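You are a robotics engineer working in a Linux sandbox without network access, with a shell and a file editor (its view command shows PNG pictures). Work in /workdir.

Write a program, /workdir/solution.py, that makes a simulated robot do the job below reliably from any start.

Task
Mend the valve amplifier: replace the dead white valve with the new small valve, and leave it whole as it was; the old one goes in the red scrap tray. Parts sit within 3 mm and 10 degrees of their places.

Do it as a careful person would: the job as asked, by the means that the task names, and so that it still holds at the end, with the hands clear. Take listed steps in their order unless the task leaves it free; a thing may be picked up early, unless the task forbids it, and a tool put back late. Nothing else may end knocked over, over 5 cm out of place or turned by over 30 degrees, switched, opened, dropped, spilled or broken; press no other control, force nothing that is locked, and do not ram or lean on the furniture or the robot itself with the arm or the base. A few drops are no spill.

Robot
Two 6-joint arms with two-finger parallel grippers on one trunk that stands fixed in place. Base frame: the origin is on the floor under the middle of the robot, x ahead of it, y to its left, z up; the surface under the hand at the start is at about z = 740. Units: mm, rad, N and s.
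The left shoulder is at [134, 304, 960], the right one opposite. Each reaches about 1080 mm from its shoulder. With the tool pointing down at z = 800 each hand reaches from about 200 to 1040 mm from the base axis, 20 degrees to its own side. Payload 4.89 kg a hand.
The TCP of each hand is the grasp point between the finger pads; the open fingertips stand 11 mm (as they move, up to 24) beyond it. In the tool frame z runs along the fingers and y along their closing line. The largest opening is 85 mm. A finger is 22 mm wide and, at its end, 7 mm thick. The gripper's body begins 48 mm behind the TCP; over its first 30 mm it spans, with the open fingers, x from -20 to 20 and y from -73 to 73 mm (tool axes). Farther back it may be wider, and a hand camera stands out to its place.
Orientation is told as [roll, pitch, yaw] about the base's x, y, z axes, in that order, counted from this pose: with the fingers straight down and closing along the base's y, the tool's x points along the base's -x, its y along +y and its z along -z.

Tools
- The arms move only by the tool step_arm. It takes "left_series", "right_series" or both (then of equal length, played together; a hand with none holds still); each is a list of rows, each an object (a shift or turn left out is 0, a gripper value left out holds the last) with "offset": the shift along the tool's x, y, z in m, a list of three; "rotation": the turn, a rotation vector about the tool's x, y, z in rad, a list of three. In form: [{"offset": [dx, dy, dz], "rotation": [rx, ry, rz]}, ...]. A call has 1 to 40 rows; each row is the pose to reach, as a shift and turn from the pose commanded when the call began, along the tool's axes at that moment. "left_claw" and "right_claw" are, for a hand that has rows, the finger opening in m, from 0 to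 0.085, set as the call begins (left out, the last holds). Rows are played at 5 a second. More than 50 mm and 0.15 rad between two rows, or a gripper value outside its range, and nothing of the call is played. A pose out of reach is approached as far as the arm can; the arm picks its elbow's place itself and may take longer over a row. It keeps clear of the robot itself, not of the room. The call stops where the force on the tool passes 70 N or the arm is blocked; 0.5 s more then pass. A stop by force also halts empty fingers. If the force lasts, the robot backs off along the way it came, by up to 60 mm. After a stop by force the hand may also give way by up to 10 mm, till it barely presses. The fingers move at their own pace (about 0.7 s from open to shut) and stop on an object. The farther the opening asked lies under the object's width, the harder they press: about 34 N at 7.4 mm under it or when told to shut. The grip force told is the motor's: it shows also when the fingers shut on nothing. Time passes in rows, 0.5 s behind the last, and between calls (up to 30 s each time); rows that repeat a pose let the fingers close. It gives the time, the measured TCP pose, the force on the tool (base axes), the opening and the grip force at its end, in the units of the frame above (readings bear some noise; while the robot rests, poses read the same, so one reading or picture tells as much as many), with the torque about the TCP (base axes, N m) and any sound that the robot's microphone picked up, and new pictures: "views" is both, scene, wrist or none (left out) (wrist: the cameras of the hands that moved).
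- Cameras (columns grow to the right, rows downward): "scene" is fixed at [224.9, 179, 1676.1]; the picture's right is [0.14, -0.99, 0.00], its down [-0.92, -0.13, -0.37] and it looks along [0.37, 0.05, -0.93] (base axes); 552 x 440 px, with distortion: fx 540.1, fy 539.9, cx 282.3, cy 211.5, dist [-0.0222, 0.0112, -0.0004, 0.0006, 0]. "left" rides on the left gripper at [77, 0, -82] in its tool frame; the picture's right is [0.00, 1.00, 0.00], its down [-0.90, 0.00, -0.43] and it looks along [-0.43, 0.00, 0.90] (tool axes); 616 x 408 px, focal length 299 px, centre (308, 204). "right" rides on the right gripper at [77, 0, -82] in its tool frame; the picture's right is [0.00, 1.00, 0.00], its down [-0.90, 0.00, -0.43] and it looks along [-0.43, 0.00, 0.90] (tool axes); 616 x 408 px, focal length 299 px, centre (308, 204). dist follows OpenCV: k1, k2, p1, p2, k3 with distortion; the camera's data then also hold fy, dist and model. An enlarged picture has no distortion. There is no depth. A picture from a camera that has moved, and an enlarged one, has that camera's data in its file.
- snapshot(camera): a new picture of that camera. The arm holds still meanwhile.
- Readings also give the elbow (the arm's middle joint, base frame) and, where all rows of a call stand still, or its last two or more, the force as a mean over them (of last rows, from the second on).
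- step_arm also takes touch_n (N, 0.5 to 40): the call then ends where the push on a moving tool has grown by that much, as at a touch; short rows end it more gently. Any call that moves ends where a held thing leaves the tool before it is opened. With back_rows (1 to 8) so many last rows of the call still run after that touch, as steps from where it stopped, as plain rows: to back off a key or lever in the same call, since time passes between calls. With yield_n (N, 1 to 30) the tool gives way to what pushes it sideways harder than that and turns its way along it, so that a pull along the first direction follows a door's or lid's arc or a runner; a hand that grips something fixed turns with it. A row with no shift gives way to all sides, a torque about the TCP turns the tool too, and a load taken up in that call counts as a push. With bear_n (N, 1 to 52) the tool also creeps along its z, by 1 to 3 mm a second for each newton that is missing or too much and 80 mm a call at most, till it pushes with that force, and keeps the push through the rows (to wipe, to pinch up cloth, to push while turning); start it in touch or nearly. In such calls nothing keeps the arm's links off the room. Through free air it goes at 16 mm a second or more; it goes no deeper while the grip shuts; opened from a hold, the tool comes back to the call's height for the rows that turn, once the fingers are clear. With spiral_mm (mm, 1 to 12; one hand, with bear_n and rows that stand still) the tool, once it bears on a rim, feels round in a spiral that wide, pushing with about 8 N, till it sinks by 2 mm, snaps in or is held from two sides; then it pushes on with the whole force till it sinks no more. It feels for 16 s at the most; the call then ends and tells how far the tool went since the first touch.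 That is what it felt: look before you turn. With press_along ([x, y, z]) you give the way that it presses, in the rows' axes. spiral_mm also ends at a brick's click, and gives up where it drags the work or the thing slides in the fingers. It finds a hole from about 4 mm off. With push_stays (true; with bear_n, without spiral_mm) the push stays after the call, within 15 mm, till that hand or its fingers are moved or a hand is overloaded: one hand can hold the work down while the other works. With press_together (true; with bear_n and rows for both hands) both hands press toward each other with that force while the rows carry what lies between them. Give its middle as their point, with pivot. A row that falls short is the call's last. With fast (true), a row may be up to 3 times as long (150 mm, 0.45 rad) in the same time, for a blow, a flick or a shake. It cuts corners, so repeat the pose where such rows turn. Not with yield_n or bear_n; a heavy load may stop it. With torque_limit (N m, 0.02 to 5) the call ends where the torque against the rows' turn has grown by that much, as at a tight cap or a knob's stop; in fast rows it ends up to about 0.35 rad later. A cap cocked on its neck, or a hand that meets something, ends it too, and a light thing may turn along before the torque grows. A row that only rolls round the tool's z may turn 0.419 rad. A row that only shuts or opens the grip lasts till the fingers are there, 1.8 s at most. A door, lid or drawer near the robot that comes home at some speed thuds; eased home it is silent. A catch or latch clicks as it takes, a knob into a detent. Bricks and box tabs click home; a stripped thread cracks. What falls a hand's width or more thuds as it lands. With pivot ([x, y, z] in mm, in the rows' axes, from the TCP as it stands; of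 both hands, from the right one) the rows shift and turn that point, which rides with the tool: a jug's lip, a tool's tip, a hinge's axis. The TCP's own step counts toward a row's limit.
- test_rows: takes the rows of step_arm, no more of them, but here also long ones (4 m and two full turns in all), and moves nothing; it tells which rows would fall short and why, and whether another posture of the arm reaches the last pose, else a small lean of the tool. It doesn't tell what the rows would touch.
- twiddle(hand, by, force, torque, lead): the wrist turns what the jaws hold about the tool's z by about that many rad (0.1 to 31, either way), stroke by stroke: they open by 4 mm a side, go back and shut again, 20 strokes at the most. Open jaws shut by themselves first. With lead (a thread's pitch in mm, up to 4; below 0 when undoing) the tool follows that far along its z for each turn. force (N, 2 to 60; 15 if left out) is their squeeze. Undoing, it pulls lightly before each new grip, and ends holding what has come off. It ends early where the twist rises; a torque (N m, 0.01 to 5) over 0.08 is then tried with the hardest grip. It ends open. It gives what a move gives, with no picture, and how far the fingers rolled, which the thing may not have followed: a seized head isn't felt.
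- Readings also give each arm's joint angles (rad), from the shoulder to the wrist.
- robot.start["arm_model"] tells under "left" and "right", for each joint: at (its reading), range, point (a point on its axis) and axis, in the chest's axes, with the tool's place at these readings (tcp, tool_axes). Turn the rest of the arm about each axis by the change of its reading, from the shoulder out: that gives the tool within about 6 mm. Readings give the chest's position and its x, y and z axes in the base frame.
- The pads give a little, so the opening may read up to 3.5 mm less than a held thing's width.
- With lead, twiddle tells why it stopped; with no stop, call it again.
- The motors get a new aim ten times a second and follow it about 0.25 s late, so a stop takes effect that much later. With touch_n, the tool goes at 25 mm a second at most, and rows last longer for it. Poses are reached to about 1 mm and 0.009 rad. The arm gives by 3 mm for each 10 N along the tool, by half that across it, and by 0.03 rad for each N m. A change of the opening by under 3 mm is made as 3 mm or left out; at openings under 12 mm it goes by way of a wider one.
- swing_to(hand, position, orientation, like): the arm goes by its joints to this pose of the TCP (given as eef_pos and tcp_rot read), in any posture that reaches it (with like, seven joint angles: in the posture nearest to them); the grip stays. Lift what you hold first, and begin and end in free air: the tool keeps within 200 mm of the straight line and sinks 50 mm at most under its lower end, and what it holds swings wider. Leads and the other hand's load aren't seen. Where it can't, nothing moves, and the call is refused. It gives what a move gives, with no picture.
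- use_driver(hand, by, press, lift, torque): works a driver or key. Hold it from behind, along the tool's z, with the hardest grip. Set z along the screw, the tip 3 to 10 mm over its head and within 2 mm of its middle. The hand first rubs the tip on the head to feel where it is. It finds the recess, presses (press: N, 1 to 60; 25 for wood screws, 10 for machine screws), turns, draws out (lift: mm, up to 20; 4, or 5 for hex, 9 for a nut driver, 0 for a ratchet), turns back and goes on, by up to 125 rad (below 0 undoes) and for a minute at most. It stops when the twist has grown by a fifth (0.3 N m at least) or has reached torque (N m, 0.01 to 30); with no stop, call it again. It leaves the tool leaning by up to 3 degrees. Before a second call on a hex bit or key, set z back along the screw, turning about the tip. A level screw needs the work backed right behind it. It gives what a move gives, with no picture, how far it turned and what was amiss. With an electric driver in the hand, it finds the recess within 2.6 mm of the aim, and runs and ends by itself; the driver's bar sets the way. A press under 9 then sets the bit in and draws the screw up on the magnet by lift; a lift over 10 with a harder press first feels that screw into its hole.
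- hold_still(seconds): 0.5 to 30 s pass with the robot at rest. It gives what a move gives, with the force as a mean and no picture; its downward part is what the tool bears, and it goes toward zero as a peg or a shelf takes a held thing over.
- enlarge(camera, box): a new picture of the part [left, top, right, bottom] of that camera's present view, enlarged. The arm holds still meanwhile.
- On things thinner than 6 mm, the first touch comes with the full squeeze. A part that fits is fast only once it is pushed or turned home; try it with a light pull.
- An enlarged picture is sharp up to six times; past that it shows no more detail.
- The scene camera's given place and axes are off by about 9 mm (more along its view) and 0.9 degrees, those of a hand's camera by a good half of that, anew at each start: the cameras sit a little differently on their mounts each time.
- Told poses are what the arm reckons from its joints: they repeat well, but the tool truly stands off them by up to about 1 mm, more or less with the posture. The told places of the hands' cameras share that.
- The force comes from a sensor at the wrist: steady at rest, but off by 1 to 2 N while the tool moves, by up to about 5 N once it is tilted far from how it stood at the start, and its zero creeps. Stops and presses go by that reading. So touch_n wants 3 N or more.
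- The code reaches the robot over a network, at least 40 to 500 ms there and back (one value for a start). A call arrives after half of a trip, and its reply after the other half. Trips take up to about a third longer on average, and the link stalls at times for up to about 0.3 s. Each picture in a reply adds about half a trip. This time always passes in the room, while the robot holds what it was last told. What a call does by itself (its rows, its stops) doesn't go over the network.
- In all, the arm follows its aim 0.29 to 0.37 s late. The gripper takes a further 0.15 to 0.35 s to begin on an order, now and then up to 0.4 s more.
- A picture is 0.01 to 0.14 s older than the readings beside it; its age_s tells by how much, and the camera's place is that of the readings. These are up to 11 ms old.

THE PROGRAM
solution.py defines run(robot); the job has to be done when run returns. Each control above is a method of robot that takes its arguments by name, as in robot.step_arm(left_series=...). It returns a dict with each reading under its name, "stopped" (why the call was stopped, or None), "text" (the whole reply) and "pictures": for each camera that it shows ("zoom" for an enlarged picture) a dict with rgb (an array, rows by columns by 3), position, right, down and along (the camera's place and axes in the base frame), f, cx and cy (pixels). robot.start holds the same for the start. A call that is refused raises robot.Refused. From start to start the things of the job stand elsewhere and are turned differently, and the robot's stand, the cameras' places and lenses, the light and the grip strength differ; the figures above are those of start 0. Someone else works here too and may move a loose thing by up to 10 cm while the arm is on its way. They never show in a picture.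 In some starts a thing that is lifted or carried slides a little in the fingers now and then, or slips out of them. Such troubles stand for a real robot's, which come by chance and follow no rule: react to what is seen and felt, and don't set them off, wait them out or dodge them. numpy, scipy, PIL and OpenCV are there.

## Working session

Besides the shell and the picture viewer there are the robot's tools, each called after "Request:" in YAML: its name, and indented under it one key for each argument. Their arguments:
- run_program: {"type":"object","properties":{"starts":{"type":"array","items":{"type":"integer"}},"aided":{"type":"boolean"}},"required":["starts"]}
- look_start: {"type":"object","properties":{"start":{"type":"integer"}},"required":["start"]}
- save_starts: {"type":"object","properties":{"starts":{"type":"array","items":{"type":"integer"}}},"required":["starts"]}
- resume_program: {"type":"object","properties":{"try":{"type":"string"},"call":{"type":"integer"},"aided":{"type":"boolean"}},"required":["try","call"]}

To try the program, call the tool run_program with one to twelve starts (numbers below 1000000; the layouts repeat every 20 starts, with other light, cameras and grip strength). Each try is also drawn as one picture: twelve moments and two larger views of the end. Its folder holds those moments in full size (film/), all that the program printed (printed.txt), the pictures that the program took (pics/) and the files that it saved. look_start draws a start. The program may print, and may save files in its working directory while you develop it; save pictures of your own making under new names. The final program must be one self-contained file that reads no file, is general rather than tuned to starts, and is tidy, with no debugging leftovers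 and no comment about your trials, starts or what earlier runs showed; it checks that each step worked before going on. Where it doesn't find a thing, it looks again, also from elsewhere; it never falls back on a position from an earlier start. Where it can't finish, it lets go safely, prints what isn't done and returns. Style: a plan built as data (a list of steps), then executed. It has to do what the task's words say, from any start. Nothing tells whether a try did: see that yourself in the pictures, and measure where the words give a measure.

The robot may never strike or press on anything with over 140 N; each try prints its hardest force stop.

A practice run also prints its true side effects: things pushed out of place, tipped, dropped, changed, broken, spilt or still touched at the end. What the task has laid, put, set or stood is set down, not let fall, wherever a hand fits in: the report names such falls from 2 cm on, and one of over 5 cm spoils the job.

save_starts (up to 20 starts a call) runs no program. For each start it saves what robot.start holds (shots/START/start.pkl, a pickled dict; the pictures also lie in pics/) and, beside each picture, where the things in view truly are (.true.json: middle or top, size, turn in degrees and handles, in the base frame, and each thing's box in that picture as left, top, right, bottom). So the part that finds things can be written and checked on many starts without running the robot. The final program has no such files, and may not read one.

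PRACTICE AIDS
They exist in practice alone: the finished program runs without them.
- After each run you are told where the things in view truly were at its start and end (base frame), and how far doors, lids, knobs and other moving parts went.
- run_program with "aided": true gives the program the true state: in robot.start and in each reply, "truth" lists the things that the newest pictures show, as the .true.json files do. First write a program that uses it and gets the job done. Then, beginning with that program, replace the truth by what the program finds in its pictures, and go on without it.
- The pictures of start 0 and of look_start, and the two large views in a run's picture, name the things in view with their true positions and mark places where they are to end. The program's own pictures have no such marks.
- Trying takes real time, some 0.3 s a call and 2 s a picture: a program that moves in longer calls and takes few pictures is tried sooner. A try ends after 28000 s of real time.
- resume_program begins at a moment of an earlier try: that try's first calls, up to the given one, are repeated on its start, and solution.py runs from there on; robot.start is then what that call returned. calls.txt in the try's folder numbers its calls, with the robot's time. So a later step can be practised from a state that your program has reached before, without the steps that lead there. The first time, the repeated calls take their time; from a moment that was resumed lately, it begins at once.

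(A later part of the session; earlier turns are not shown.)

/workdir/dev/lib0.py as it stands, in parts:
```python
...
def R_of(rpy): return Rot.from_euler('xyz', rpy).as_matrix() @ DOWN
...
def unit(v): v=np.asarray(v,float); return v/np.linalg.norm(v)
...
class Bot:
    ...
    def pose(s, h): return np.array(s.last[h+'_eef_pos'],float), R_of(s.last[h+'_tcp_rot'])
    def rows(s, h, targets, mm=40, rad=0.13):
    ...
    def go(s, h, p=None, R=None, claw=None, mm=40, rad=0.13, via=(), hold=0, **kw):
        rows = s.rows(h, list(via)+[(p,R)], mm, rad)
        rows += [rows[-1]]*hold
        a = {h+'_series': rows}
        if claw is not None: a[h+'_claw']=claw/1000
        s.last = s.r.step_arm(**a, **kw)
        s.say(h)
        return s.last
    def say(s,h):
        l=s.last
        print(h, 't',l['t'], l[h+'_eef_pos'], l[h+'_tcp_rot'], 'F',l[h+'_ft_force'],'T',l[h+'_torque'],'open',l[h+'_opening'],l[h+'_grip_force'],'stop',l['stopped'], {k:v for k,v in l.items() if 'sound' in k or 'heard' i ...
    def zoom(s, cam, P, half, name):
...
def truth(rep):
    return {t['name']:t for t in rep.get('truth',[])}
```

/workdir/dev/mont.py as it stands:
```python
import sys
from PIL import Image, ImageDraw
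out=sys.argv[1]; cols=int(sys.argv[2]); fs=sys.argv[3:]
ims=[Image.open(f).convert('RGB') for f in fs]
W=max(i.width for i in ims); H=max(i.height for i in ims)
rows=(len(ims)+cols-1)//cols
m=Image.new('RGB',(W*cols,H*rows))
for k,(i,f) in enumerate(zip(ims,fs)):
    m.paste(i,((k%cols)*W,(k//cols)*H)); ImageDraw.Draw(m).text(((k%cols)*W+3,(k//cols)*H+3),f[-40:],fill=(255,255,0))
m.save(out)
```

View /workdir/pics/m.png

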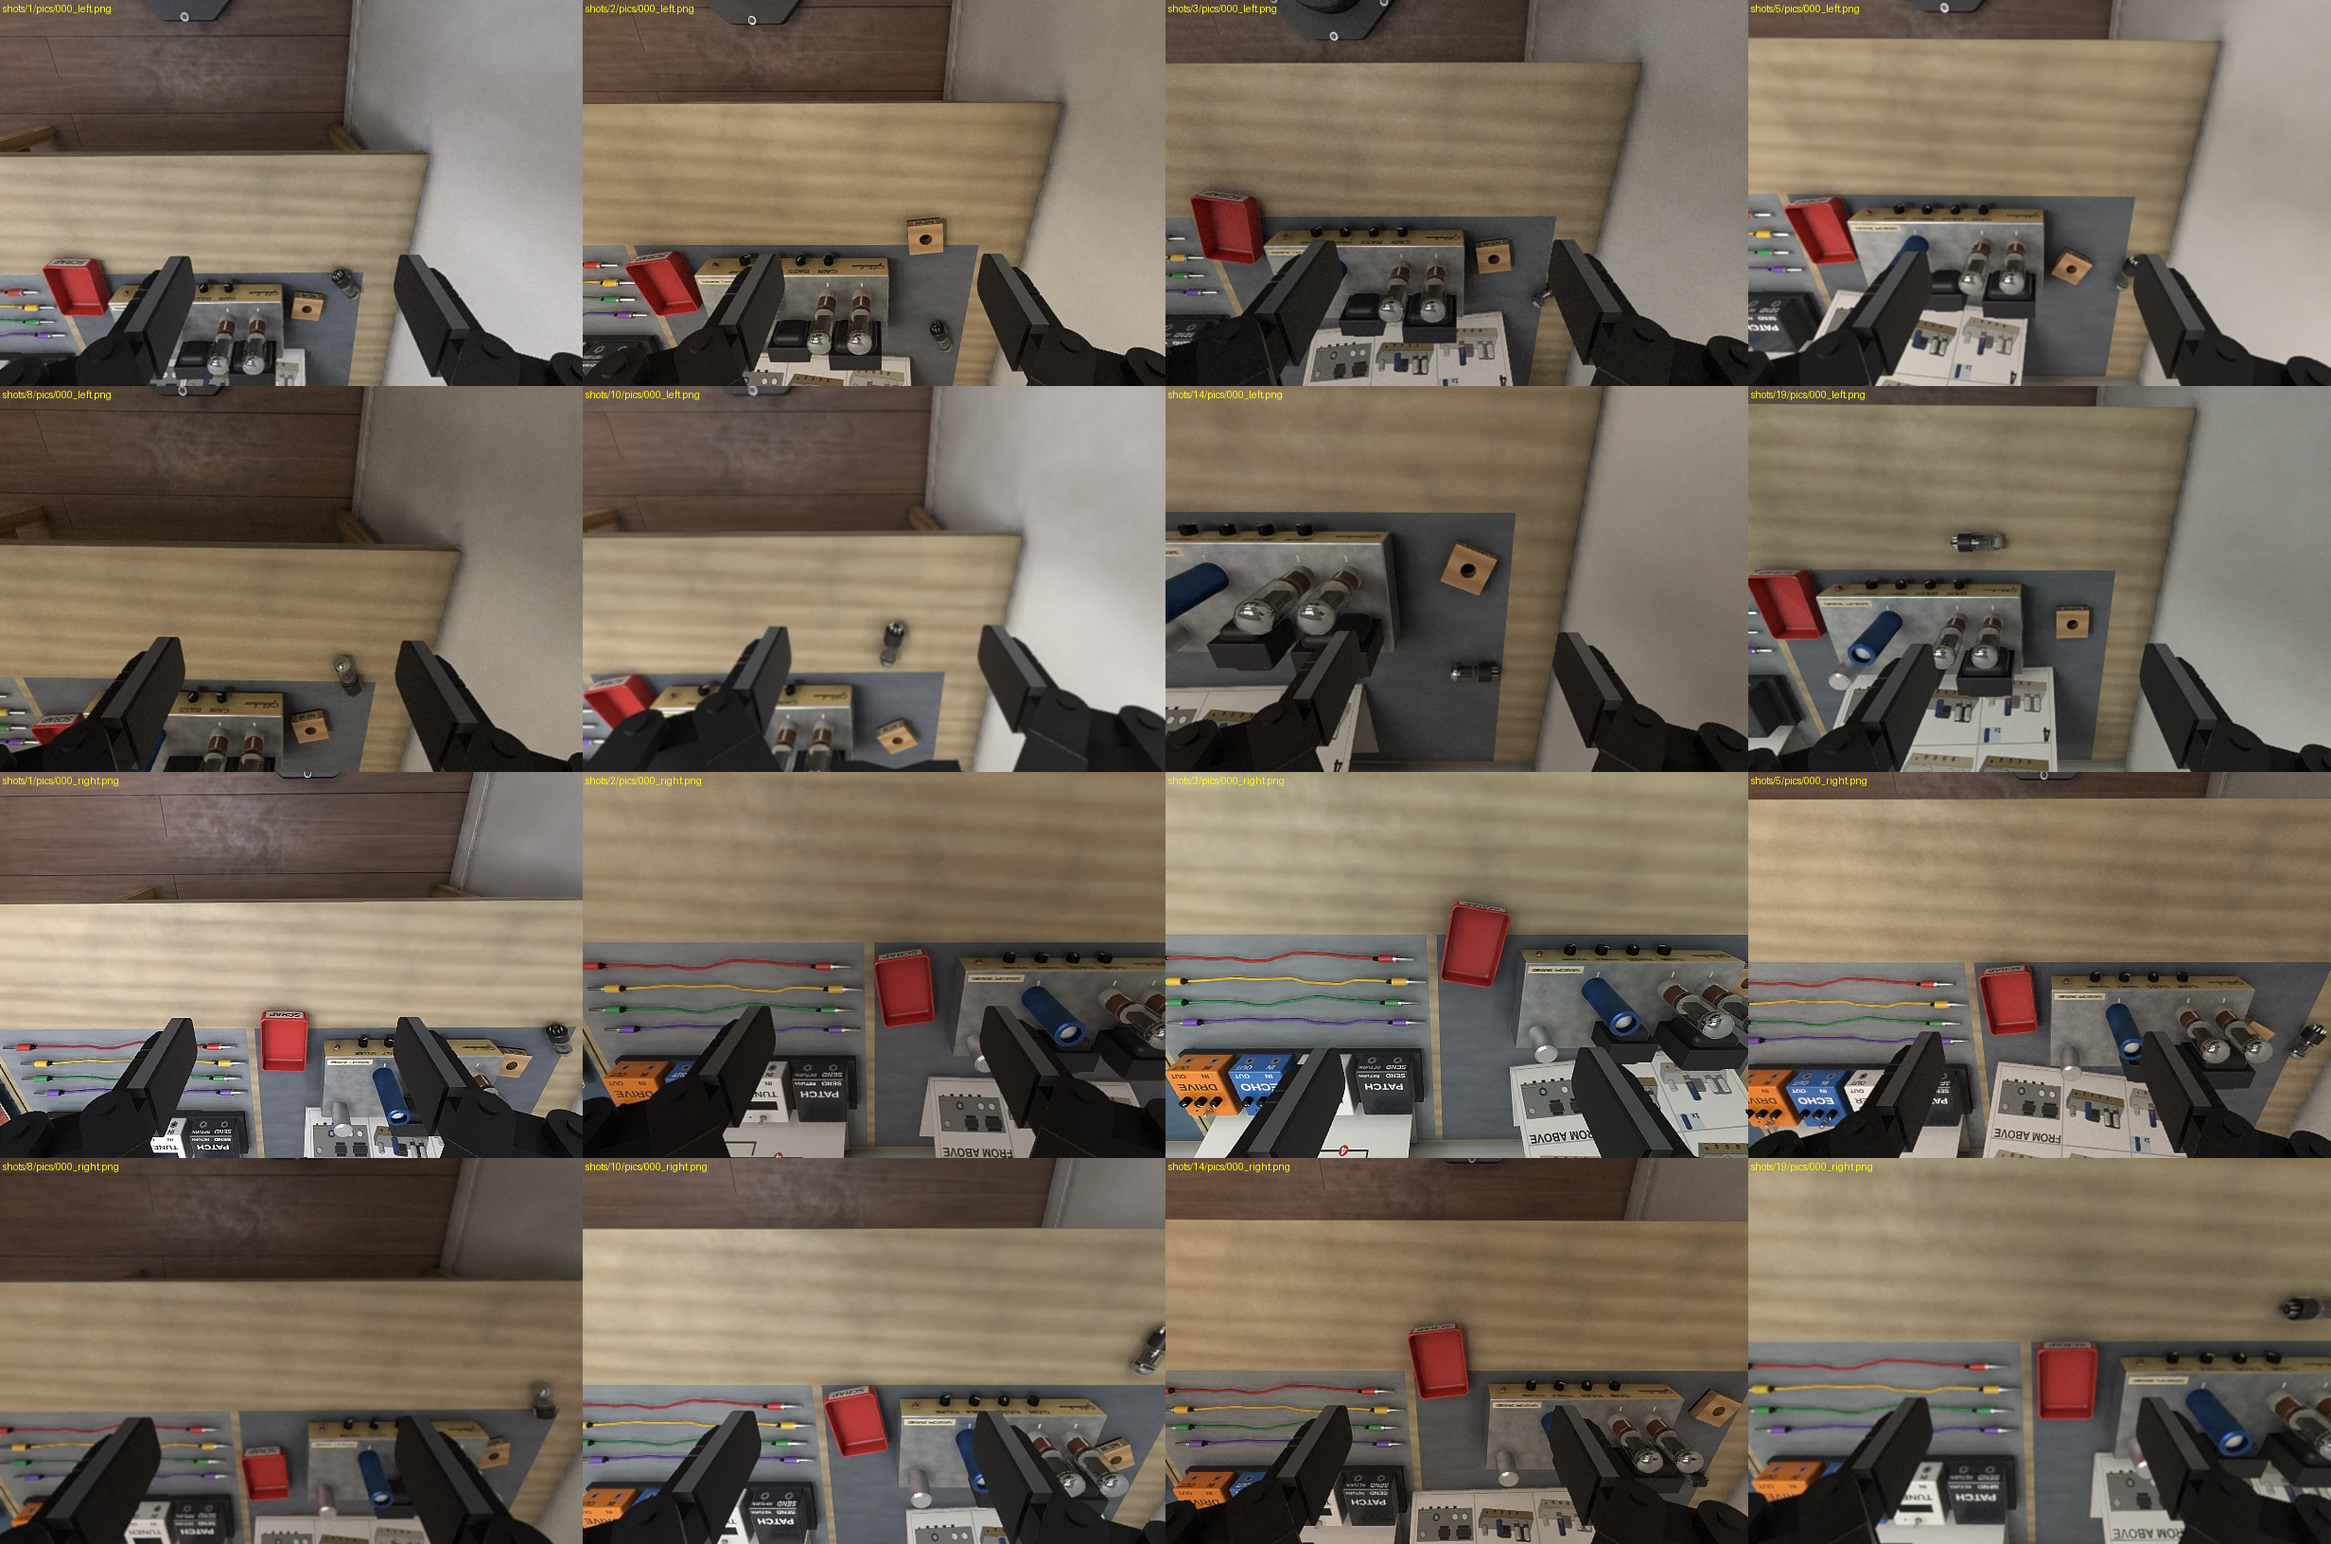

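```bash
cd /workdir && sed -n 38,44p runs/003_start0/calls.txt; cat dev/lib0.py - > solution.py <<'EOF'
def run(robot):
    b=Bot(robot); h='left'
    c=np.array([574.8,214.8,0])
    def probe(dx,dy,yaw):
        print('--- probe',dx,dy,yaw)
        R=R_of([0,0,math.radians(yaw)])
        b.go(h,c+[dx,dy,882],R,hold=1); b.go(h,c+[dx,dy,879],R,hold=1)
        b.go(h,c+[dx,dy,862.5],R,mm=1.5,touch_n=4)
        b.go(h,b.pose(h)[0]*[1,1,0]+[0,0,882],None)
    import builtins
    for a in [(0,0,0),(0.5,0,0),(1,0,0),(1.5,0,0),(2.5,0,0),(-1,0,0),(-2,0,0),(0,1,0),(0,2,0),(0,0,4),(0,0,8),(0,0,14),(0,0,22),(0,0,45),(0,0,90)]: probe(*a)
    R=R_of([0,0,0])
    b.go(h,c+[0,0,882],R,hold=1); b.go(h,c+[0,0,866],R,mm=2,touch_n=4)
    for z in [865,864,863,862,861,860,859,858,857,856]:
        b.go(h,c+[0,0,z],R,hold=2)
EOF
```

```text
38 53.0 s step_arm
39 55.2 s step_arm
40 56.8 s step_arm
41 58.6 s step_arm
42 59.8 s step_arm
43 59.8 s snapshot
44 59.9 s enlarge
```

Request:
resume_program:
  try: "003_start0"
  call: 36
  aided: true

```text
start 0: the program ran to its end; ended at 158 s after 72 calls; force stops 0; side effects: dead valve is still touched; picture: runs/004_start0/film.png
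truly, at the start (base frame, mm): big power valve middle [575.0, 332.0, 848.0], turned -90.0 degrees; big power valve middle [575.0, 392.0, 848.0], turned -90.0 degrees; new small valve middle [561.0, 504.0, 756.0], turned -46.0 degrees; blue shielding can middle [575.0, 215.0, 841.0], turned -90.0 degrees; dead white valve middle [575.0, 215.0, 839.0], turned -90.0 degrees; scrap tray top [541.0, 18.0, 744.0], turned -101.0 degrees; red scrap tray middle [541.0, 18.0, 756.0], turned -101.0 degrees; yellow jack plug middle [588.0, -93.0, 747.0], turned 179.0 degrees; red jack plug middle [544.0, -111.0, 747.0], turned 179.0 degrees; green jack plug middle [632.0, -109.0, 747.0], turned 179.0 degrees; purple jack plug middle [676.0, -99.0, 747.0], turned 179.0 degrees; valve amplifier chassis middle [606.0, 270.0, 803.0], turned -90.0 degrees; valve block middle [705.0, 522.0, 751.0], turned -90.0 degrees
truly, at the end (base frame, mm): big power valve middle [575.0, 332.0, 848.0], turned -90.0 degrees; big power valve middle [575.0, 392.0, 848.0], turned -90.0 degrees; new small valve middle [561.0, 504.0, 756.0], turned -46.0 degrees; blue shielding can middle [425.0, 215.0, 786.0], turned -90.0 degrees; dead white valve middle [575.0, 215.0, 839.0], turned -90.0 degrees; scrap tray top [541.0, 18.0, 744.0], turned -101.0 degrees; valve amplifier chassis middle [606.0, 270.0, 803.0], turned -90.0 degrees; red scrap tray middle [541.0, 18.0, 756.0], turned -101.0 degrees; valve leaflet middle [885.0, 291.0, 873.0], turned -89.0 degrees; yellow jack plug middle [588.0, -93.0, 747.0], turned 179.0 degrees; valve block middle [705.0, 522.0, 751.0], turned -90.0 degrees; red jack plug middle [544.0, -111.0, 747.0], turned 179.0 degrees; green jack plug middle [632.0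, -109.0, 747.0], turned 179.0 degrees; purple jack plug middle [676.0, -99.0, 747.0], turned 179.0 degrees; pedalboard middle [808.0, -310.0, 781.0], turned -90.0 degrees
.02] open 28.8 33.7 stop stopped in row 8 (left hand): the force on the tool changed by as much as was asked; the commanded pose now lies on the row's line, as far along as the tool got {}
left t 131.2 [575.1, 214.5, 882.1] [0.0, 0.002, 0.787] F [-0.4, -0.2, -0.1] T [0.03, -0.02, -0.03] open 28.8 34.1 stop None {}
--- probe 0 0 90
left t 133.6 [574.6, 215.0, 881.6] [-0.002, -0.002, 1.571] F [-0.2, -0.7, 0.2] T [0.09, -0.01, 0.0] open 28.8 33.7 stop None {}
left t 134.7 [574.6, 215.1, 879.4] [-0.002, -0.002, 1.571] F [-0.2, -0.1, 0.4] T [-0.01, 0.0, 0.0] open 28.8 34.0 stop None {}
left t 137.1 [574.6, 214.9, 871.2] [-0.004, -0.002, 1.571] F [0.3, -0.2, 1.7] T [0.04, -0.03, 0.01] open 28.8 33.8 stop stopped in row 9 (left hand): the force on the tool changed by as much as was asked; the commanded pose now lies on the row's line, as far along as the tool got {}
left t 138.1 [574.5, 214.8, 881.6] [-0.002, -0.002, 1.571] F [-0.6, -0.4, -0.4] T [0.06, -0.05, -0.01] open 28.8 33.8 stop None {}
left t 141.6 [574.6, 214.6, 881.7] [-0.002, 0.003, 0.0] F [-0.4, 0.2, 0.0] T [-0.04, -0.04, -0.01] open 28.8 33.8 stop None {}
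left t 144.0 [575.2, 214.8, 866.8] [-0.002, 0.005, 0.0] F [-0.7, -0.2, 0.2] T [0.02, -0.04, 0.0] open 28.8 33.8 stop None {}
left t 145.3 [574.7, 214.8, 864.6] [0.0, -0.003, 0.0] F [-0.8, -0.5, 0.2] T [0.06, 0.03, 0.03] open 28.8 33.8 stop None {}
left t 146.7 [574.7, 214.8, 864.7] [0.0, -0.005, 0.0] F [-0.7, -0.5, 0.2] T [0.05, 0.0, 0.02] open 28.8 33.6 stop None {}
left t 148.0 [574.7, 214.9, 862.9] [-0.002, 0.004, 0.0] F [-0.5, -0.4, 0.3] T [0.08, -0.07, -0.01] open 28.8 33.7 stop None {}
left t 149.4 [574.6, 215.0, 861.8] [0.0, -0.005, 0.0] F [-0.4, -0.3, 0.1] T [0.06, -0.01, -0.01] open 28.8 33.5 stop None {}
left t 150.8 [574.8, 215.0, 861.4] [0.0, 0.003, 0.0] F [0.3, -0.6, 2.5] T [0.07, 0.0, 0.0] open 28.8 33.7 stop None {}
left t 152.1 [574.8, 215.0, 861.3] [0.0, 0.003, 0.0] F [-0.7, -0.3, 5.7] T [0.07, 0.0, 0.01] open 28.8 33.9 stop None {}
left t 153.5 [574.7, 214.7, 861.3] [0.005, -0.003, 0.0] F [-2.5, 2.0, 10.6] T [0.15, 0.1, 0.0] open 28.8 33.6 stop None {}
left t 154.8 [575.1, 214.8, 861.1] [0.0, 0.005, 0.0] F [-4.2, 3.4, 18.4] T [0.19, 0.13, -0.01] open 28.8 33.6 stop None {}
left t 156.2 [574.6, 214.9, 860.1] [0.0, -0.002, 0.0] F [-7.3, 5.0, 25.5] T [0.23, 0.27, 0.01] open 28.8 34.0 stop None {'heard': 'snap'}
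left t 157.5 [574.5, 215.0, 860.0] [-0.002, -0.007, 0.0] F [-8.2, 4.8, 34.1] T [0.2, 0.27, 0.0] open 28.8 34.2 stop None {}
```

```bash
cd /workdir && grep -A3 -e '--- probe' runs/004_start0/printed.txt | awk '/probe/{print; n=0; next} {n++} n==3{print substr($0,1,135)}'
```

```text
--- probe 0 0 0
left t 56.1 [575.1, 215.0, 862.3] [0.001, -0.002, 0.0] F [-0.4, -0.1, 0.7] T [0.01, -0.06, 0.01] open 28.8 33.8 stop None {}
--- probe 0.5 0 0
left t 62.5 [574.7, 214.6, 862.5] [0.0, 0.005, 0.0] F [0.1, -0.7, 0.2] T [0.12, 0.02, 0.01] open 28.8 33.6 stop None {}
--- probe 1 0 0
left t 67.8 [576.4, 214.9, 873.9] [-0.002, -0.004, 0.0] F [0.0, -0.6, 0.8] T [0.07, -0.01, 0.01] open 28.8 34.0 stop stopped in row 7 (
--- probe 1.5 0 0
left t 72.9 [576.6, 214.8, 874.0] [-0.002, -0.003, 0.0] F [-0.1, 0.0, 1.5] T [-0.03, -0.05, 0.0] open 28.8 33.9 stop stopped in row 6 (
--- probe 2.5 0 0
left t 78.1 [577.5, 214.7, 874.1] [0.005, 0.007, 0.0] F [-0.2, -0.1, 1.8] T [0.01, 0.0, 0.0] open 28.8 33.9 stop stopped in row 7 (left
--- probe -1 0 0
left t 84.4 [574.2, 214.8, 863.4] [0.002, -0.002, 0.0] F [1.3, 1.8, 0.7] T [0.13, -0.16, 0.01] open 28.8 33.6 stop None {}
--- probe -2 0 0
left t 89.8 [573.1, 214.8, 872.8] [0.007, -0.009, 0.0] F [0.3, -0.8, 0.5] T [0.05, -0.04, 0.02] open 28.8 34.6 stop stopped in row 7 (l
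--- probe 0 1 0
left t 96.2 [575.1, 215.4, 861.9] [0.003, 0.002, 0.0] F [-0.5, -0.2, 0.3] T [0.0, -0.05, 0.02] open 28.8 33.8 stop None {}
--- probe 0 2 0
left t 101.4 [575.3, 217.3, 873.8] [0.004, 0.002, 0.0] F [-0.2, -0.3, 1.2] T [0.03, -0.03, 0.02] open 28.8 33.3 stop stopped in row 7 (
--- probe 0 0 4
left t 107.1 [574.8, 215.1, 870.0] [0.0, 0.003, 0.068] F [0.2, 0.4, 0.9] T [0.07, -0.06, -0.02] open 28.8 33.7 stop stopped in row 9 (l
--- probe 0 0 8
left t 112.7 [574.7, 214.9, 871.3] [-0.002, -0.005, 0.138] F [0.0, 0.4, 1.6] T [0.05, -0.03, 0.0] open 28.8 33.9 stop stopped in row 9 
--- probe 0 0 14
left t 118.4 [575.0, 215.1, 871.2] [0.005, 0.002, 0.239] F [0.1, -0.3, 1.7] T [0.03, -0.02, 0.0] open 28.8 33.7 stop stopped in row 9 (
--- probe 0 0 22
left t 124.1 [574.9, 215.3, 871.1] [0.002, 0.001, 0.384] F [0.0, -0.2, 1.1] T [0.11, -0.06, 0.0] open 28.8 33.5 stop stopped in row 9 (
--- probe 0 0 45
left t 130.2 [575.1, 215.2, 871.2] [0.0, 0.002, 0.787] F [0.7, 0.1, 1.1] T [0.03, -0.01, 0.02] open 28.8 33.7 stop stopped in row 8 (le
--- probe 0 0 90
left t 137.1 [574.6, 214.9, 871.2] [-0.004, -0.002, 1.571] F [0.3, -0.2, 1.7] T [0.04, -0.03, 0.01] open 28.8 33.8 stop stopped in row 
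```

```bash
cd /workdir && cat dev/lib0.py - > solution.py <<'EOF'
def extra(b): print('   ',[l for l in b.last['text'].split('\n') if not l.startswith(('left_','right_','chest','t:'))])
def run(robot):
    b=Bot(robot); h='left'
    c=np.array([574.8,214.8,0])
    R=R_of([0,0,math.radians(50)])
    b.go(h,c+[2.5,1.5,882],R,hold=1)
    b.go(h,c+[2.5,1.5,870],R,mm=1.5,touch_n=4); extra(b)
    b.go(h,None,None,hold=3,bear_n=6,spiral_mm=5); extra(b)
    b.go(h,None,None,hold=3,claw=55,views='wrist'); extra(b)
    print(truth(b.last).get('dead white valve'))
    b.go(h,c+[0,0,930],R); b.go(h,c+[-40,0,930],R_of([0,0,0]),claw=85)
    b.zoom(h,c+[0,0,830],70,'stand1')
    b.last=robot.hold_still(seconds=5)
    b.go(h,c+[-60,0,930],R_of([0,-0.6,0]),claw=85)
    b.go(h,c+[-60,0,850],R_of([0,-0.6,0]),claw=85)
    b.zoom(h,c+[0,0,830],70,'stand2')
    print(truth(robot.snapshot(camera='left')).get('dead white valve'))
    b.go(h,c+[-60,0,930],R_of([0,-0.6,0]))
    b.go(h,c+[0,0,930],R,claw=55,hold=1)
    b.go(h,c+[0,0,871],R,mm=15,hold=1)
    b.go(h,None,None,hold=3,claw=0)
    b.go(h,None,R_of([0,0,math.radians(20)]),rad=0.05,bear_n=4); extra(b)
    for a in [12,6,3,0,-3]:
        b.go(h,None,R_of([0,0,math.radians(a)]),rad=0.01,bear_n=4); extra(b)
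    b.go(h,None,None,hold=10,bear_n=30); extra(b)
    b.go(h,None,None,hold=3,claw=55,views='wrist'); extra(b)
    print(truth(b.last).get('dead white valve'))
EOF
```

```text
(no output)
```

Request:
resume_program:
  try: "003_start0"
  call: 36
  aided: true

```text
start 0: the program ran to its end; ended at 109 s after 26 calls; force stops 0; side effects: none; picture: runs/005_start0/film.png
truly, at the start (base frame, mm): big power valve middle [575.0, 332.0, 848.0], turned -90.0 degrees; big power valve middle [575.0, 392.0, 848.0], turned -90.0 degrees; new small valve middle [561.0, 504.0, 756.0], turned -46.0 degrees; blue shielding can middle [575.0, 215.0, 841.0], turned -90.0 degrees; dead white valve middle [575.0, 215.0, 839.0], turned -90.0 degrees; scrap tray top [541.0, 18.0, 744.0], turned -101.0 degrees; red scrap tray middle [541.0, 18.0, 756.0], turned -101.0 degrees; yellow jack plug middle [588.0, -93.0, 747.0], turned 179.0 degrees; red jack plug middle [544.0, -111.0, 747.0], turned 179.0 degrees; green jack plug middle [632.0, -109.0, 747.0], turned 179.0 degrees; purple jack plug middle [676.0, -99.0, 747.0], turned 179.0 degrees; valve amplifier chassis middle [606.0, 270.0, 803.0], turned -90.0 degrees; valve block middle [705.0, 522.0, 751.0], turned -90.0 degrees
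truly, at the end (base frame, mm): big power valve middle [575.0, 332.0, 848.0], turned -90.0 degrees; blue shielding can middle [425.0, 215.0, 786.0], turned -90.0 degrees; dead white valve middle [603.0, 277.0, 811.0], turned -13.0 degrees; scrap tray top [541.0, 18.0, 744.0], turned -101.0 degrees; valve amplifier chassis middle [606.0, 270.0, 803.0], turned -90.0 degrees; red scrap tray middle [541.0, 18.0, 756.0], turned -101.0 degrees; valve leaflet middle [885.0, 291.0, 873.0], turned -89.0 degrees; yellow jack plug middle [588.0, -93.0, 747.0], turned 179.0 degrees; valve block middle [705.0, 522.0, 751.0], turned -90.0 degrees; red jack plug middle [544.0, -111.0, 747.0], turned 179.0 degrees; green jack plug middle [632.0, -109.0, 747.0], turned 179.0 degrees; purple jack plug middle [676.0, -99.0, 747.0], turned 179.0 degrees; pedalboard middle [808.0, -310.0, 781.0], turned -90.0 degrees
ray([ 0.5031, -0.0055,  0.8643]), 'along': array([ 8.643e-01, -6.000e-04, -5.031e-01]), 'f': 872.6, 'cx': 305.1, 'cy': -35.0, 'age_s': 0.032}
{'name': 'dead white valve', 'centre': [596.0, 264.0, 814.0], 'size': [32.0, 32.0, 86.0], 'yaw': -18.0, 'tilt': 98, 'foot_top_z': [792.0, 837.0]}
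left t 80.5 [514.5, 215.6, 929.1] [-0.003, -0.605, 0.0] F [0.7, 1.4, 1.0] T [-0.15, 0.17, -0.14] open 85.3 0.0 stop None {}
left t 83.2 [574.3, 214.8, 930.0] [0.0, -0.002, 0.874] F [-0.5, -0.1, 0.2] T [-0.01, -0.06, 0.0] open 55.1 0.1 stop None {}
left t 85.0 [575.1, 214.9, 871.1] [0.0, -0.002, 0.873] F [0.1, -0.1, 0.7] T [0.02, 0.04, 0.02] open 55.1 0.1 stop None {}
left t 87.1 [575.3, 214.9, 871.1] [0.003, 0.0, 0.874] F [-0.1, 0.0, 0.4] T [0.0, 0.01, 0.0] open 0.0 27.4 stop None {}
left t 90.1 [575.2, 214.6, 859.9] [-0.002, 0.005, 0.354] F [-0.4, -0.4, 0.3] T [0.05, -0.03, 0.03] open 0.0 27.0 stop None {}
    ["left joints allow a turn about the tool's z of: [3.491, -2.443]"]
left t 93.9 [575.2, 214.6, 842.7] [-0.002, 0.0, 0.206] F [-0.1, -0.4, 0.3] T [0.05, 0.01, 0.0] open 0.0 27.7 stop None {}
    ["left joints allow a turn about the tool's z of: [3.316, -2.618]"]
left t 96.8 [575.1, 214.3, 834.0] [-0.002, -0.002, 0.108] F [-1.2, -0.1, 5.4] T [0.01, 0.02, 0.03] open 0.0 23.6 stop None {}
    ["left joints allow a turn about the tool's z of: [3.142, -2.793]"]
left t 98.8 [575.1, 214.3, 834.0] [0.005, 0.0, 0.047] F [-0.8, -1.1, 3.6] T [0.03, 0.0, 0.0] open 0.0 28.0 stop None {}
    ["left joints allow a turn about the tool's z of: [3.142, -2.793]"]
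left t 100.5 [575.2, 214.2, 834.0] [0.0, -0.002, 0.003] F [-0.4, -0.5, 3.6] T [0.01, 0.0, 0.01] open 0.0 24.0 stop None {}
    ["left joints allow a turn about the tool's z of: [3.142, -2.793]"]
left t 102.5 [575.1, 214.5, 834.0] [-0.001, -0.001, -0.054] F [-0.5, -0.6, 3.5] T [0.07, -0.02, 0.01] open 0.0 24.2 stop None {}
    ["left joints allow a turn about the tool's z of: [3.142, -2.967]"]
left t 105.4 [575.1, 214.5, 834.0] [-0.001, -0.001, -0.054] F [-7.1, 1.3, 30.2] T [0.1, 0.21, -0.01] open 0.0 24.1 stop None {}
    ["left joints allow a turn about the tool's z of: [3.142, -2.967]"]
left t 108.7 [575.5, 214.5, 834.2] [-0.001, 0.0, -0.054] F [-0.4, -0.5, 0.5] T [0.07, -0.04, -0.01] open 55.4 0.1 stop None {}
    ["left joints allow a turn about the tool's z of: [3.142, -2.967]"]
{'name': 'dead white valve', 'centre': [603.0, 277.0, 811.0], 'size': [32.0, 32.0, 86.0], 'yaw': -13.0, 'tilt': 92, 'foot_top_z': [786.0, 835.0]}
```

```bash
cd /workdir/runs/005_start0 && grep -v '^stand' printed.txt | cut -c1-330; python3 ../../dev/mont.py ../../pics/m.png 2 stand1.png stand2.png
```

```text
left t 52.0 [578.1, 216.8, 881.5] [0.005, 0.0, 0.869] F [-0.3, -0.1, 0.7] T [-0.01, -0.04, 0.01] open 28.8 33.7 stop None {}
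left t 54.3 [577.7, 216.6, 873.8] [-0.002, 0.005, 0.878] F [-0.5, -0.6, 0.4] T [0.09, -0.09, 0.02] open 28.8 33.8 stop stopped in row 8 (left hand): the force on the tool changed by as much as was asked; the commanded pose now lies on the row's line, as far along as the tool got {}
    ["left joints allow a turn about the tool's z of: [4.014, -1.92]", "stopped in row 8 (left hand): the force on the tool changed by as much as was asked; the commanded pose now lies on the row's line, as far along as the tool got"]
left t 64.5 [574.7, 216.3, 871.2] [-0.016, 0.007, 0.876] F [0.4, 0.2, 0.6] T [0.05, -0.08, -0.01] open 28.8 33.9 stop stopped in row 4 (left hand): it sank and bears again, or is held from two sides; the commanded pose is now the measured one {}
    ["left joints allow a turn about the tool's z of: [4.014, -1.92]", 'the left tool went since the first touch: [-3.1, 0.0, -2.9]', 'stopped in row 4 (left hand): it sank and bears again, or is held from two sides; the commanded pose is now the measured one']
left t 66.5 [574.7, 216.2, 871.2] [-0.016, 0.005, 0.876] F [-0.4, -0.2, 0.3] T [0.03, -0.04, -0.01] open 55.4 0.1 stop None {}
    ["left joints allow a turn about the tool's z of: [4.014, -1.92]"]
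{'name': 'dead white valve', 'centre': [596.0, 264.0, 814.0], 'size': [32.0, 32.0, 86.0], 'yaw': -18.0, 'tilt': 98, 'foot_top_z': [792.0, 837.0]}
left t 67.7 [574.6, 215.1, 930.3] [0.002, 0.005, 0.876] F [-0.2, -0.5, -0.2] T [0.06, -0.02, 0.0] open 55.4 0.1 stop None {}
left t 69.9 [535.0, 214.5, 930.0] [-0.002, -0.003, -0.004] F [-0.1, -0.2, 0.0] T [0.03, 0.0, 0.0] open 85.3 0.0 stop None {}
left t 77.6 [514.3, 214.7, 929.8] [0.004, -0.598, -0.003] F [1.2, 0.9, 1.5] T [-0.11, 0.26, -0.13] open 85.3 0.1 stop None {}
left t 78.8 [514.9, 214.4, 850.2] [0.005, -0.598, -0.005] F [0.8, 0.9, 1.8] T [-0.13, 0.24, -0.09] open 85.3 0.0 stop None {}
{'name': 'dead white valve', 'centre': [596.0, 264.0, 814.0], 'size': [32.0, 32.0, 86.0], 'yaw': -18.0, 'tilt': 98, 'foot_top_z': [792.0, 837.0]}
left t 80.5 [514.5, 215.6, 929.1] [-0.003, -0.605, 0.0] F [0.7, 1.4, 1.0] T [-0.15, 0.17, -0.14] open 85.3 0.0 stop None {}
left t 83.2 [574.3, 214.8, 930.0] [0.0, -0.002, 0.874] F [-0.5, -0.1, 0.2] T [-0.01, -0.06, 0.0] open 55.1 0.1 stop None {}
left t 85.0 [575.1, 214.9, 871.1] [0.0, -0.002, 0.873] F [0.1, -0.1, 0.7] T [0.02, 0.04, 0.02] open 55.1 0.1 stop None {}
left t 87.1 [575.3, 214.9, 871.1] [0.003, 0.0, 0.874] F [-0.1, 0.0, 0.4] T [0.0, 0.01, 0.0] open 0.0 27.4 stop None {}
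left t 90.1 [575.2, 214.6, 859.9] [-0.002, 0.005, 0.354] F [-0.4, -0.4, 0.3] T [0.05, -0.03, 0.03] open 0.0 27.0 stop None {}
    ["left joints allow a turn about the tool's z of: [3.491, -2.443]"]
left t 93.9 [575.2, 214.6, 842.7] [-0.002, 0.0, 0.206] F [-0.1, -0.4, 0.3] T [0.05, 0.01, 0.0] open 0.0 27.7 stop None {}
    ["left joints allow a turn about the tool's z of: [3.316, -2.618]"]
left t 96.8 [575.1, 214.3, 834.0] [-0.002, -0.002, 0.108] F [-1.2, -0.1, 5.4] T [0.01, 0.02, 0.03] open 0.0 23.6 stop None {}
    ["left joints allow a turn about the tool's z of: [3.142, -2.793]"]
left t 98.8 [575.1, 214.3, 834.0] [0.005, 0.0, 0.047] F [-0.8, -1.1, 3.6] T [0.03, 0.0, 0.0] open 0.0 28.0 stop None {}
    ["left joints allow a turn about the tool's z of: [3.142, -2.793]"]
left t 100.5 [575.2, 214.2, 834.0] [0.0, -0.002, 0.003] F [-0.4, -0.5, 3.6] T [0.01, 0.0, 0.01] open 0.0 24.0 stop None {}
    ["left joints allow a turn about the tool's z of: [3.142, -2.793]"]
left t 102.5 [575.1, 214.5, 834.0] [-0.001, -0.001, -0.054] F [-0.5, -0.6, 3.5] T [0.07, -0.02, 0.01] open 0.0 24.2 stop None {}
    ["left joints allow a turn about the tool's z of: [3.142, -2.967]"]
left t 105.4 [575.1, 214.5, 834.0] [-0.001, -0.001, -0.054] F [-7.1, 1.3, 30.2] T [0.1, 0.21, -0.01] open 0.0 24.1 stop None {}
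    ["left joints allow a turn about the tool's z of: [3.142, -2.967]"]
left t 108.7 [575.5, 214.5, 834.2] [-0.001, 0.0, -0.054] F [-0.4, -0.5, 0.5] T [0.07, -0.04, -0.01] open 55.4 0.1 stop None {}
    ["left joints allow a turn about the tool's z of: [3.142, -2.967]"]
{'name': 'dead white valve', 'centre': [603.0, 277.0, 811.0], 'size': [32.0, 32.0, 86.0], 'yaw': -13.0, 'tilt': 92, 'foot_top_z': [786.0, 835.0]}
```

View /workdir/pics/m.png

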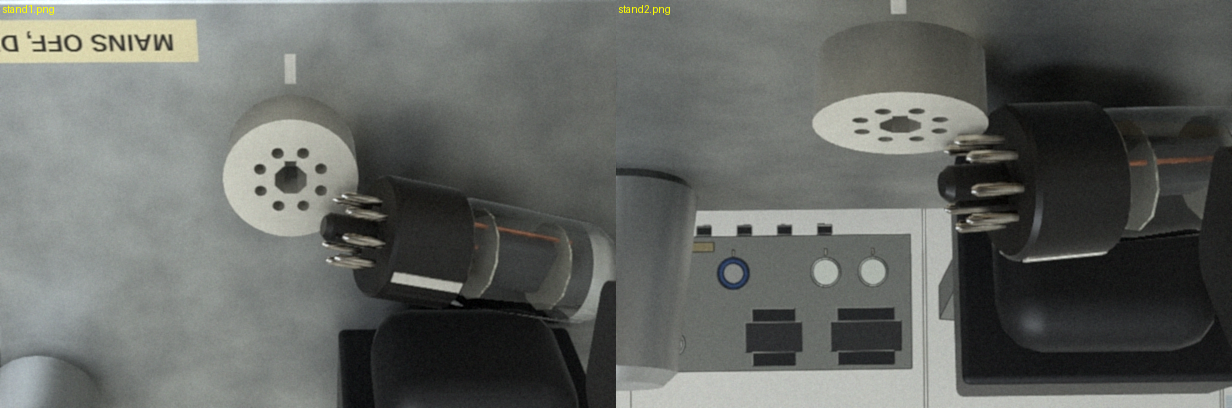

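```bash
cd /workdir && cat > dev/kin.py <<'EOF'
class Kin:
    def __init__(s, start, side):
        m = start['arm_model'][side]; keep=[0,1,3,4,5,6]
        s.keep=keep
        C=np.array(start['chest axes'],float).T; o=np.array(start['chest position'],float)
        s.q0=np.array(m['at'])[keep]; s.lim=np.array(m['range'])[keep]
        s.pt=np.array(m['point'])[keep]+o; s.ax=np.array([unit(a) for a in np.array(m['axis'])[keep]])
        s.tcp=np.array(m['tcp'])+o; s.R=np.array(m['tool_axes']).T
    def fk(s,q):
        R=np.eye(3); t=np.zeros(3); pts=[]; axs=[]
        for p,a,d in zip(s.pt,s.ax,q-s.q0):
            pts.append(R@p+t); axs.append(R@a)
            Q=cv2.Rodrigues(a*d)[0]; t=R@(p-Q@p)+t; R=R@Q
        return R@s.tcp+t, R@s.R, np.array(pts), np.array(axs)
    def ik(s,p,R,q):
        q=q.copy()
        for _ in range(60):
            pp,RR,pts,axs=s.fk(q)
            e=np.r_[(p-pp)/300, cv2.Rodrigues(R@RR.T)[0].ravel()]
            if np.linalg.norm(e)<1e-4: return q
            J=np.vstack([np.cross(axs,pp-pts).T/300,axs.T])
            d=np.linalg.solve(J.T@J+1e-4*np.eye(6),J.T@e)
            q+=d*min(1,0.4/np.abs(d).max())
        return None
def frame(z,x):
    z=unit(z); x=unit(np.asarray(x,float)-z*(z@np.asarray(x,float))); return np.column_stack([x,np.cross(z,x),z])
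EOF
cat dev/lib0.py dev/kin.py - > /tmp/t.py <<'EOF'
np.set_printoptions(precision=2,suppress=True)
st=pickle.load(open('shots/0/start.pkl','rb'))
L=Kin(st,'left'); Rr=Kin(st,'right')
print(L.R, L.fk(L.q0)[0])
for P in ([355,115,830],[405,215,830],[655,115,830],[500,165,830]):
  for az in (90,70,50):
    hz=np.array([math.cos(math.radians(az)),math.sin(math.radians(az)),0]); up=np.array([0,0,1.])
    u=unit(hz-up)
    RL=frame(-hz-up,u); RR=frame(u,-hz-up)
    P=np.array(P,float)
    for k,p,R in ((L,P,RL),(Rr,P-45*u,RR)):
        q=k.ik(p,R,k.q0)
        print(P,az,q, None if q is None else k.fk(q)[2][2:].round().tolist())
EOF
python3 /tmp/t.py
```

```text
[[-1.  0.  0.]
 [ 0.  1.  0.]
 [-0.  0. -1.]] [ 421.2  491.2 1059.9]
[355. 115. 830.] 90 [-0.    0.2   2.66  2.85  0.79 -1.57] [[143.0, 413.0, 1377.0], [255.0, 413.0, 1001.0], [255.0, 286.0, 1001.0], [355.0, 215.0, 931.0]]
[355. 115. 830.] 90 [ 0.54  0.43  2.3   3.2   0.92 -0.87] [[209.0, -323.0, 1346.0], [344.0, -243.0, 987.0], [279.0, -134.0, 987.0], [355.0, -17.0, 962.0]]
[355. 115. 830.] 70 [ 0.03  0.19  2.47  2.35  0.83 -2.01] [[139.0, 411.0, 1378.0], [322.0, 405.0, 1031.0], [318.0, 279.0, 1031.0], [389.0, 209.0, 931.0]]
[355. 115. 830.] 70 [ 0.66  0.46  2.36  3.52  1.18 -0.42] [[206.0, -298.0, 1341.0], [303.0, -223.0, 968.0], [225.0, -123.0, 968.0], [310.0, -9.0, 962.0]]
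[355. 115. 830.] 50 [ 0.1   0.26  2.27  2.01  0.95 -2.34] [[166.0, 403.0, 1371.0], [391.0, 381.0, 1051.0], [378.0, 255.0, 1051.0], [420.0, 192.0, 931.0]]
[355. 115. 830.] 50 [ 0.83  0.49  2.34  3.61  1.54 -0.03] [[189.0, -268.0, 1335.0], [271.0, -178.0, 962.0], [177.0, -93.0, 962.0], [270.0, 14.0, 962.0]]
[405. 215. 830.] 90 [-0.3   0.12  2.57  2.4   0.83 -1.98] [[112.0, 429.0, 1382.0], [276.0, 479.0, 1030.0], [313.0, 358.0, 1030.0], [405.0, 315.0, 931.0]]
[405. 215. 830.] 90 [ 0.65  0.6   1.97  3.12  0.97 -0.75] [[246.0, -269.0, 1311.0], [414.0, -141.0, 981.0], [337.0, -40.0, 981.0], [405.0, 83.0, 962.0]]
[405. 215. 830.] 70 [-0.23  0.19  2.37  2.06  0.94 -2.31] [[141.0, 431.0, 1377.0], [349.0, 480.0, 1049.0], [378.0, 356.0, 1049.0], [439.0, 309.0, 931.0]]
[405. 215. 830.] 70 [ 0.76  0.6   2.03  3.37  1.25 -0.34] [[231.0, -249.0, 1310.0], [369.0, -119.0, 966.0], [281.0, -27.0, 966.0], [360.0, 91.0, 962.0]]
[405. 215. 830.] 50 [-0.13  0.28  2.19  1.84  1.07 -2.57] [[178.0, 429.0, 1368.0], [418.0, 461.0, 1061.0], [435.0, 335.0, 1061.0], [470.0, 292.0, 931.0]]
[405. 215. 830.] 50 [0.89 0.62 2.01 3.42 1.58 0.01] [[210.0, -223.0, 1306.0], [329.0, -75.0, 962.0], [230.0, 4.0, 962.0], [320.0, 114.0, 962.0]]
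[655. 115. 830.] 90 [-0.    0.62  1.84  2.46  0.79 -1.57] [[308.0, 413.0, 1305.0], [555.0, 413.0, 1001.0], [555.0, 286.0, 1001.0], [655.0, 215.0, 931.0]]
[655. 115. 830.] 90 [ 0.31  0.74  1.59  2.63  0.83 -1.14] [[332.0, -325.0, 1273.0], [603.0, -238.0, 1004.0], [564.0, -117.0, 1004.0], [655.0, -17.0, 962.0]]
[655. 115. 830.] 70 [ 0.02  0.68  1.62  1.98  0.84 -2.03] [[326.0, 409.0, 1291.0], [620.0, 404.0, 1032.0], [618.0, 277.0, 1032.0], [689.0, 209.0, 931.0]]
[655. 115. 830.] 70 [ 0.36  0.72  1.73  3.03  1.01 -0.68] [[319.0, -314.0, 1280.0], [553.0, -224.0, 978.0], [507.0, -106.0, 978.0], [610.0, -9.0, 962.0]]
[655. 115. 830.] 50 [ 0.06  0.77  1.36  1.6   0.97 -2.38] [[357.0, 396.0, 1264.0], [686.0, 378.0, 1053.0], [679.0, 251.0, 1053.0], [720.0, 192.0, 931.0]]
[655. 115. 830.] 50 [ 0.46  0.71  1.79  3.25  1.28 -0.3 ] [[307.0, -290.0, 1281.0], [515.0, -187.0, 965.0], [458.0, -73.0, 965.0], [570.0, 14.0, 962.0]]
[500. 165. 830.] 90 [-0.12  0.35  2.31  2.54  0.79 -1.73] [[205.0, 430.0, 1359.0], [387.0, 451.0, 1013.0], [401.0, 325.0, 1013.0], [500.0, 265.0, 931.0]]
[500. 165. 830.] 90 [ 0.48  0.61  1.9   2.95  0.89 -0.93] [[274.0, -300.0, 1307.0], [479.0, -193.0, 991.0], [420.0, -80.0, 991.0], [500.0, 33.0, 962.0]]
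[500. 165. 830.] 70 [-0.08  0.39  2.11  2.1   0.87 -2.15] [[222.0, 426.0, 1353.0], [456.0, 445.0, 1040.0], [466.0, 318.0, 1040.0], [534.0, 259.0, 931.0]]
[500. 165. 830.] 70 [ 0.57  0.61  1.99  3.27  1.13 -0.5 ] [[263.0, -283.0, 1308.0], [433.0, -175.0, 971.0], [364.0, -68.0, 971.0], [455.0, 41.0, 962.0]]
[500. 165. 830.] 50 [-0.02  0.47  1.91  1.8   1.01 -2.46] [[253.0, 417.0, 1339.0], [524.0, 422.0, 1056.0], [526.0, 295.0, 1056.0], [565.0, 242.0, 931.0]]
[500. 165. 830.] 50 [ 0.69  0.63  2.    3.41  1.44 -0.13] [[247.0, -256.0, 1305.0], [395.0, -134.0, 963.0], [315.0, -36.0, 963.0], [415.0, 64.0, 962.0]]
```

```bash
cd /workdir && cat dev/lib0.py dev/kin.py - > solution.py <<'EOF'
def extra(b): print('   ',[l for l in b.last['text'].split('\n') if not l.startswith(('left_','right_','chest','t:','left joints','right joints'))])
def run(robot):
    b=Bot(robot)
    T=truth(robot.start)
    t=T['new small valve']; nv=np.array(t['centre']); a=math.radians(t['yaw']+90); u=np.array([math.cos(a),math.sin(a),0])
    up=np.array([0,0,1.])
    R=frame(-up,u); g=nv+u*19; g[2]=765
    b.go('left',g+[0,0,120],R,claw=50,hold=1,views='wrist')
    b.go('left',g,R,mm=25,hold=1,views='wrist')
    b.go('left',None,None,claw=0,hold=3,views='wrist')
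    b.go('left',g+[0,0,100],R,views='wrist')
    P=np.array([405,215,830.]); hz=np.array([0,1.,0]); u=unit(hz-up)
    RL=frame(-hz-up,u); RR=frame(u,-hz-up)
    b.go('left',P,RL,via=[(np.array([405,450,865]),R)],hold=1,views='both')
    print(truth(b.last).get('new small valve'))
    base=P+RL[:,2]*9
    tcp=base-u*46
    b.go('right',tcp-u*80,RR,claw=50,via=[(np.array([450,-50,1000]),None)],hold=1,views='both')
    r=robot.test_rows(right_series=b.rows('right',[(tcp,RR)],mm=10)); print(r['text'])
    b.go('right',tcp,RR,mm=10,hold=2,views='both'); extra(b)
    b.go('right',None,None,claw=0,hold=3,views='both'); extra(b); b.say('left')
    b.go('left',None,None,claw=60,hold=3); b.say('right')
    b.go('left',P-RL[:,2]*50,None,views='both'); 
    print(truth(b.last).get('new small valve'))
    b.zoom('left',base,60,'hl1'); b.zoom('right',base,60,'hr1')
    b.go('right',None,RR@Rot.from_rotvec([0,0,1.5]).as_matrix(),views='both'); extra(b)
    b.zoom('left',base,60,'hl2')
EOF
```

```text
(no output)
```

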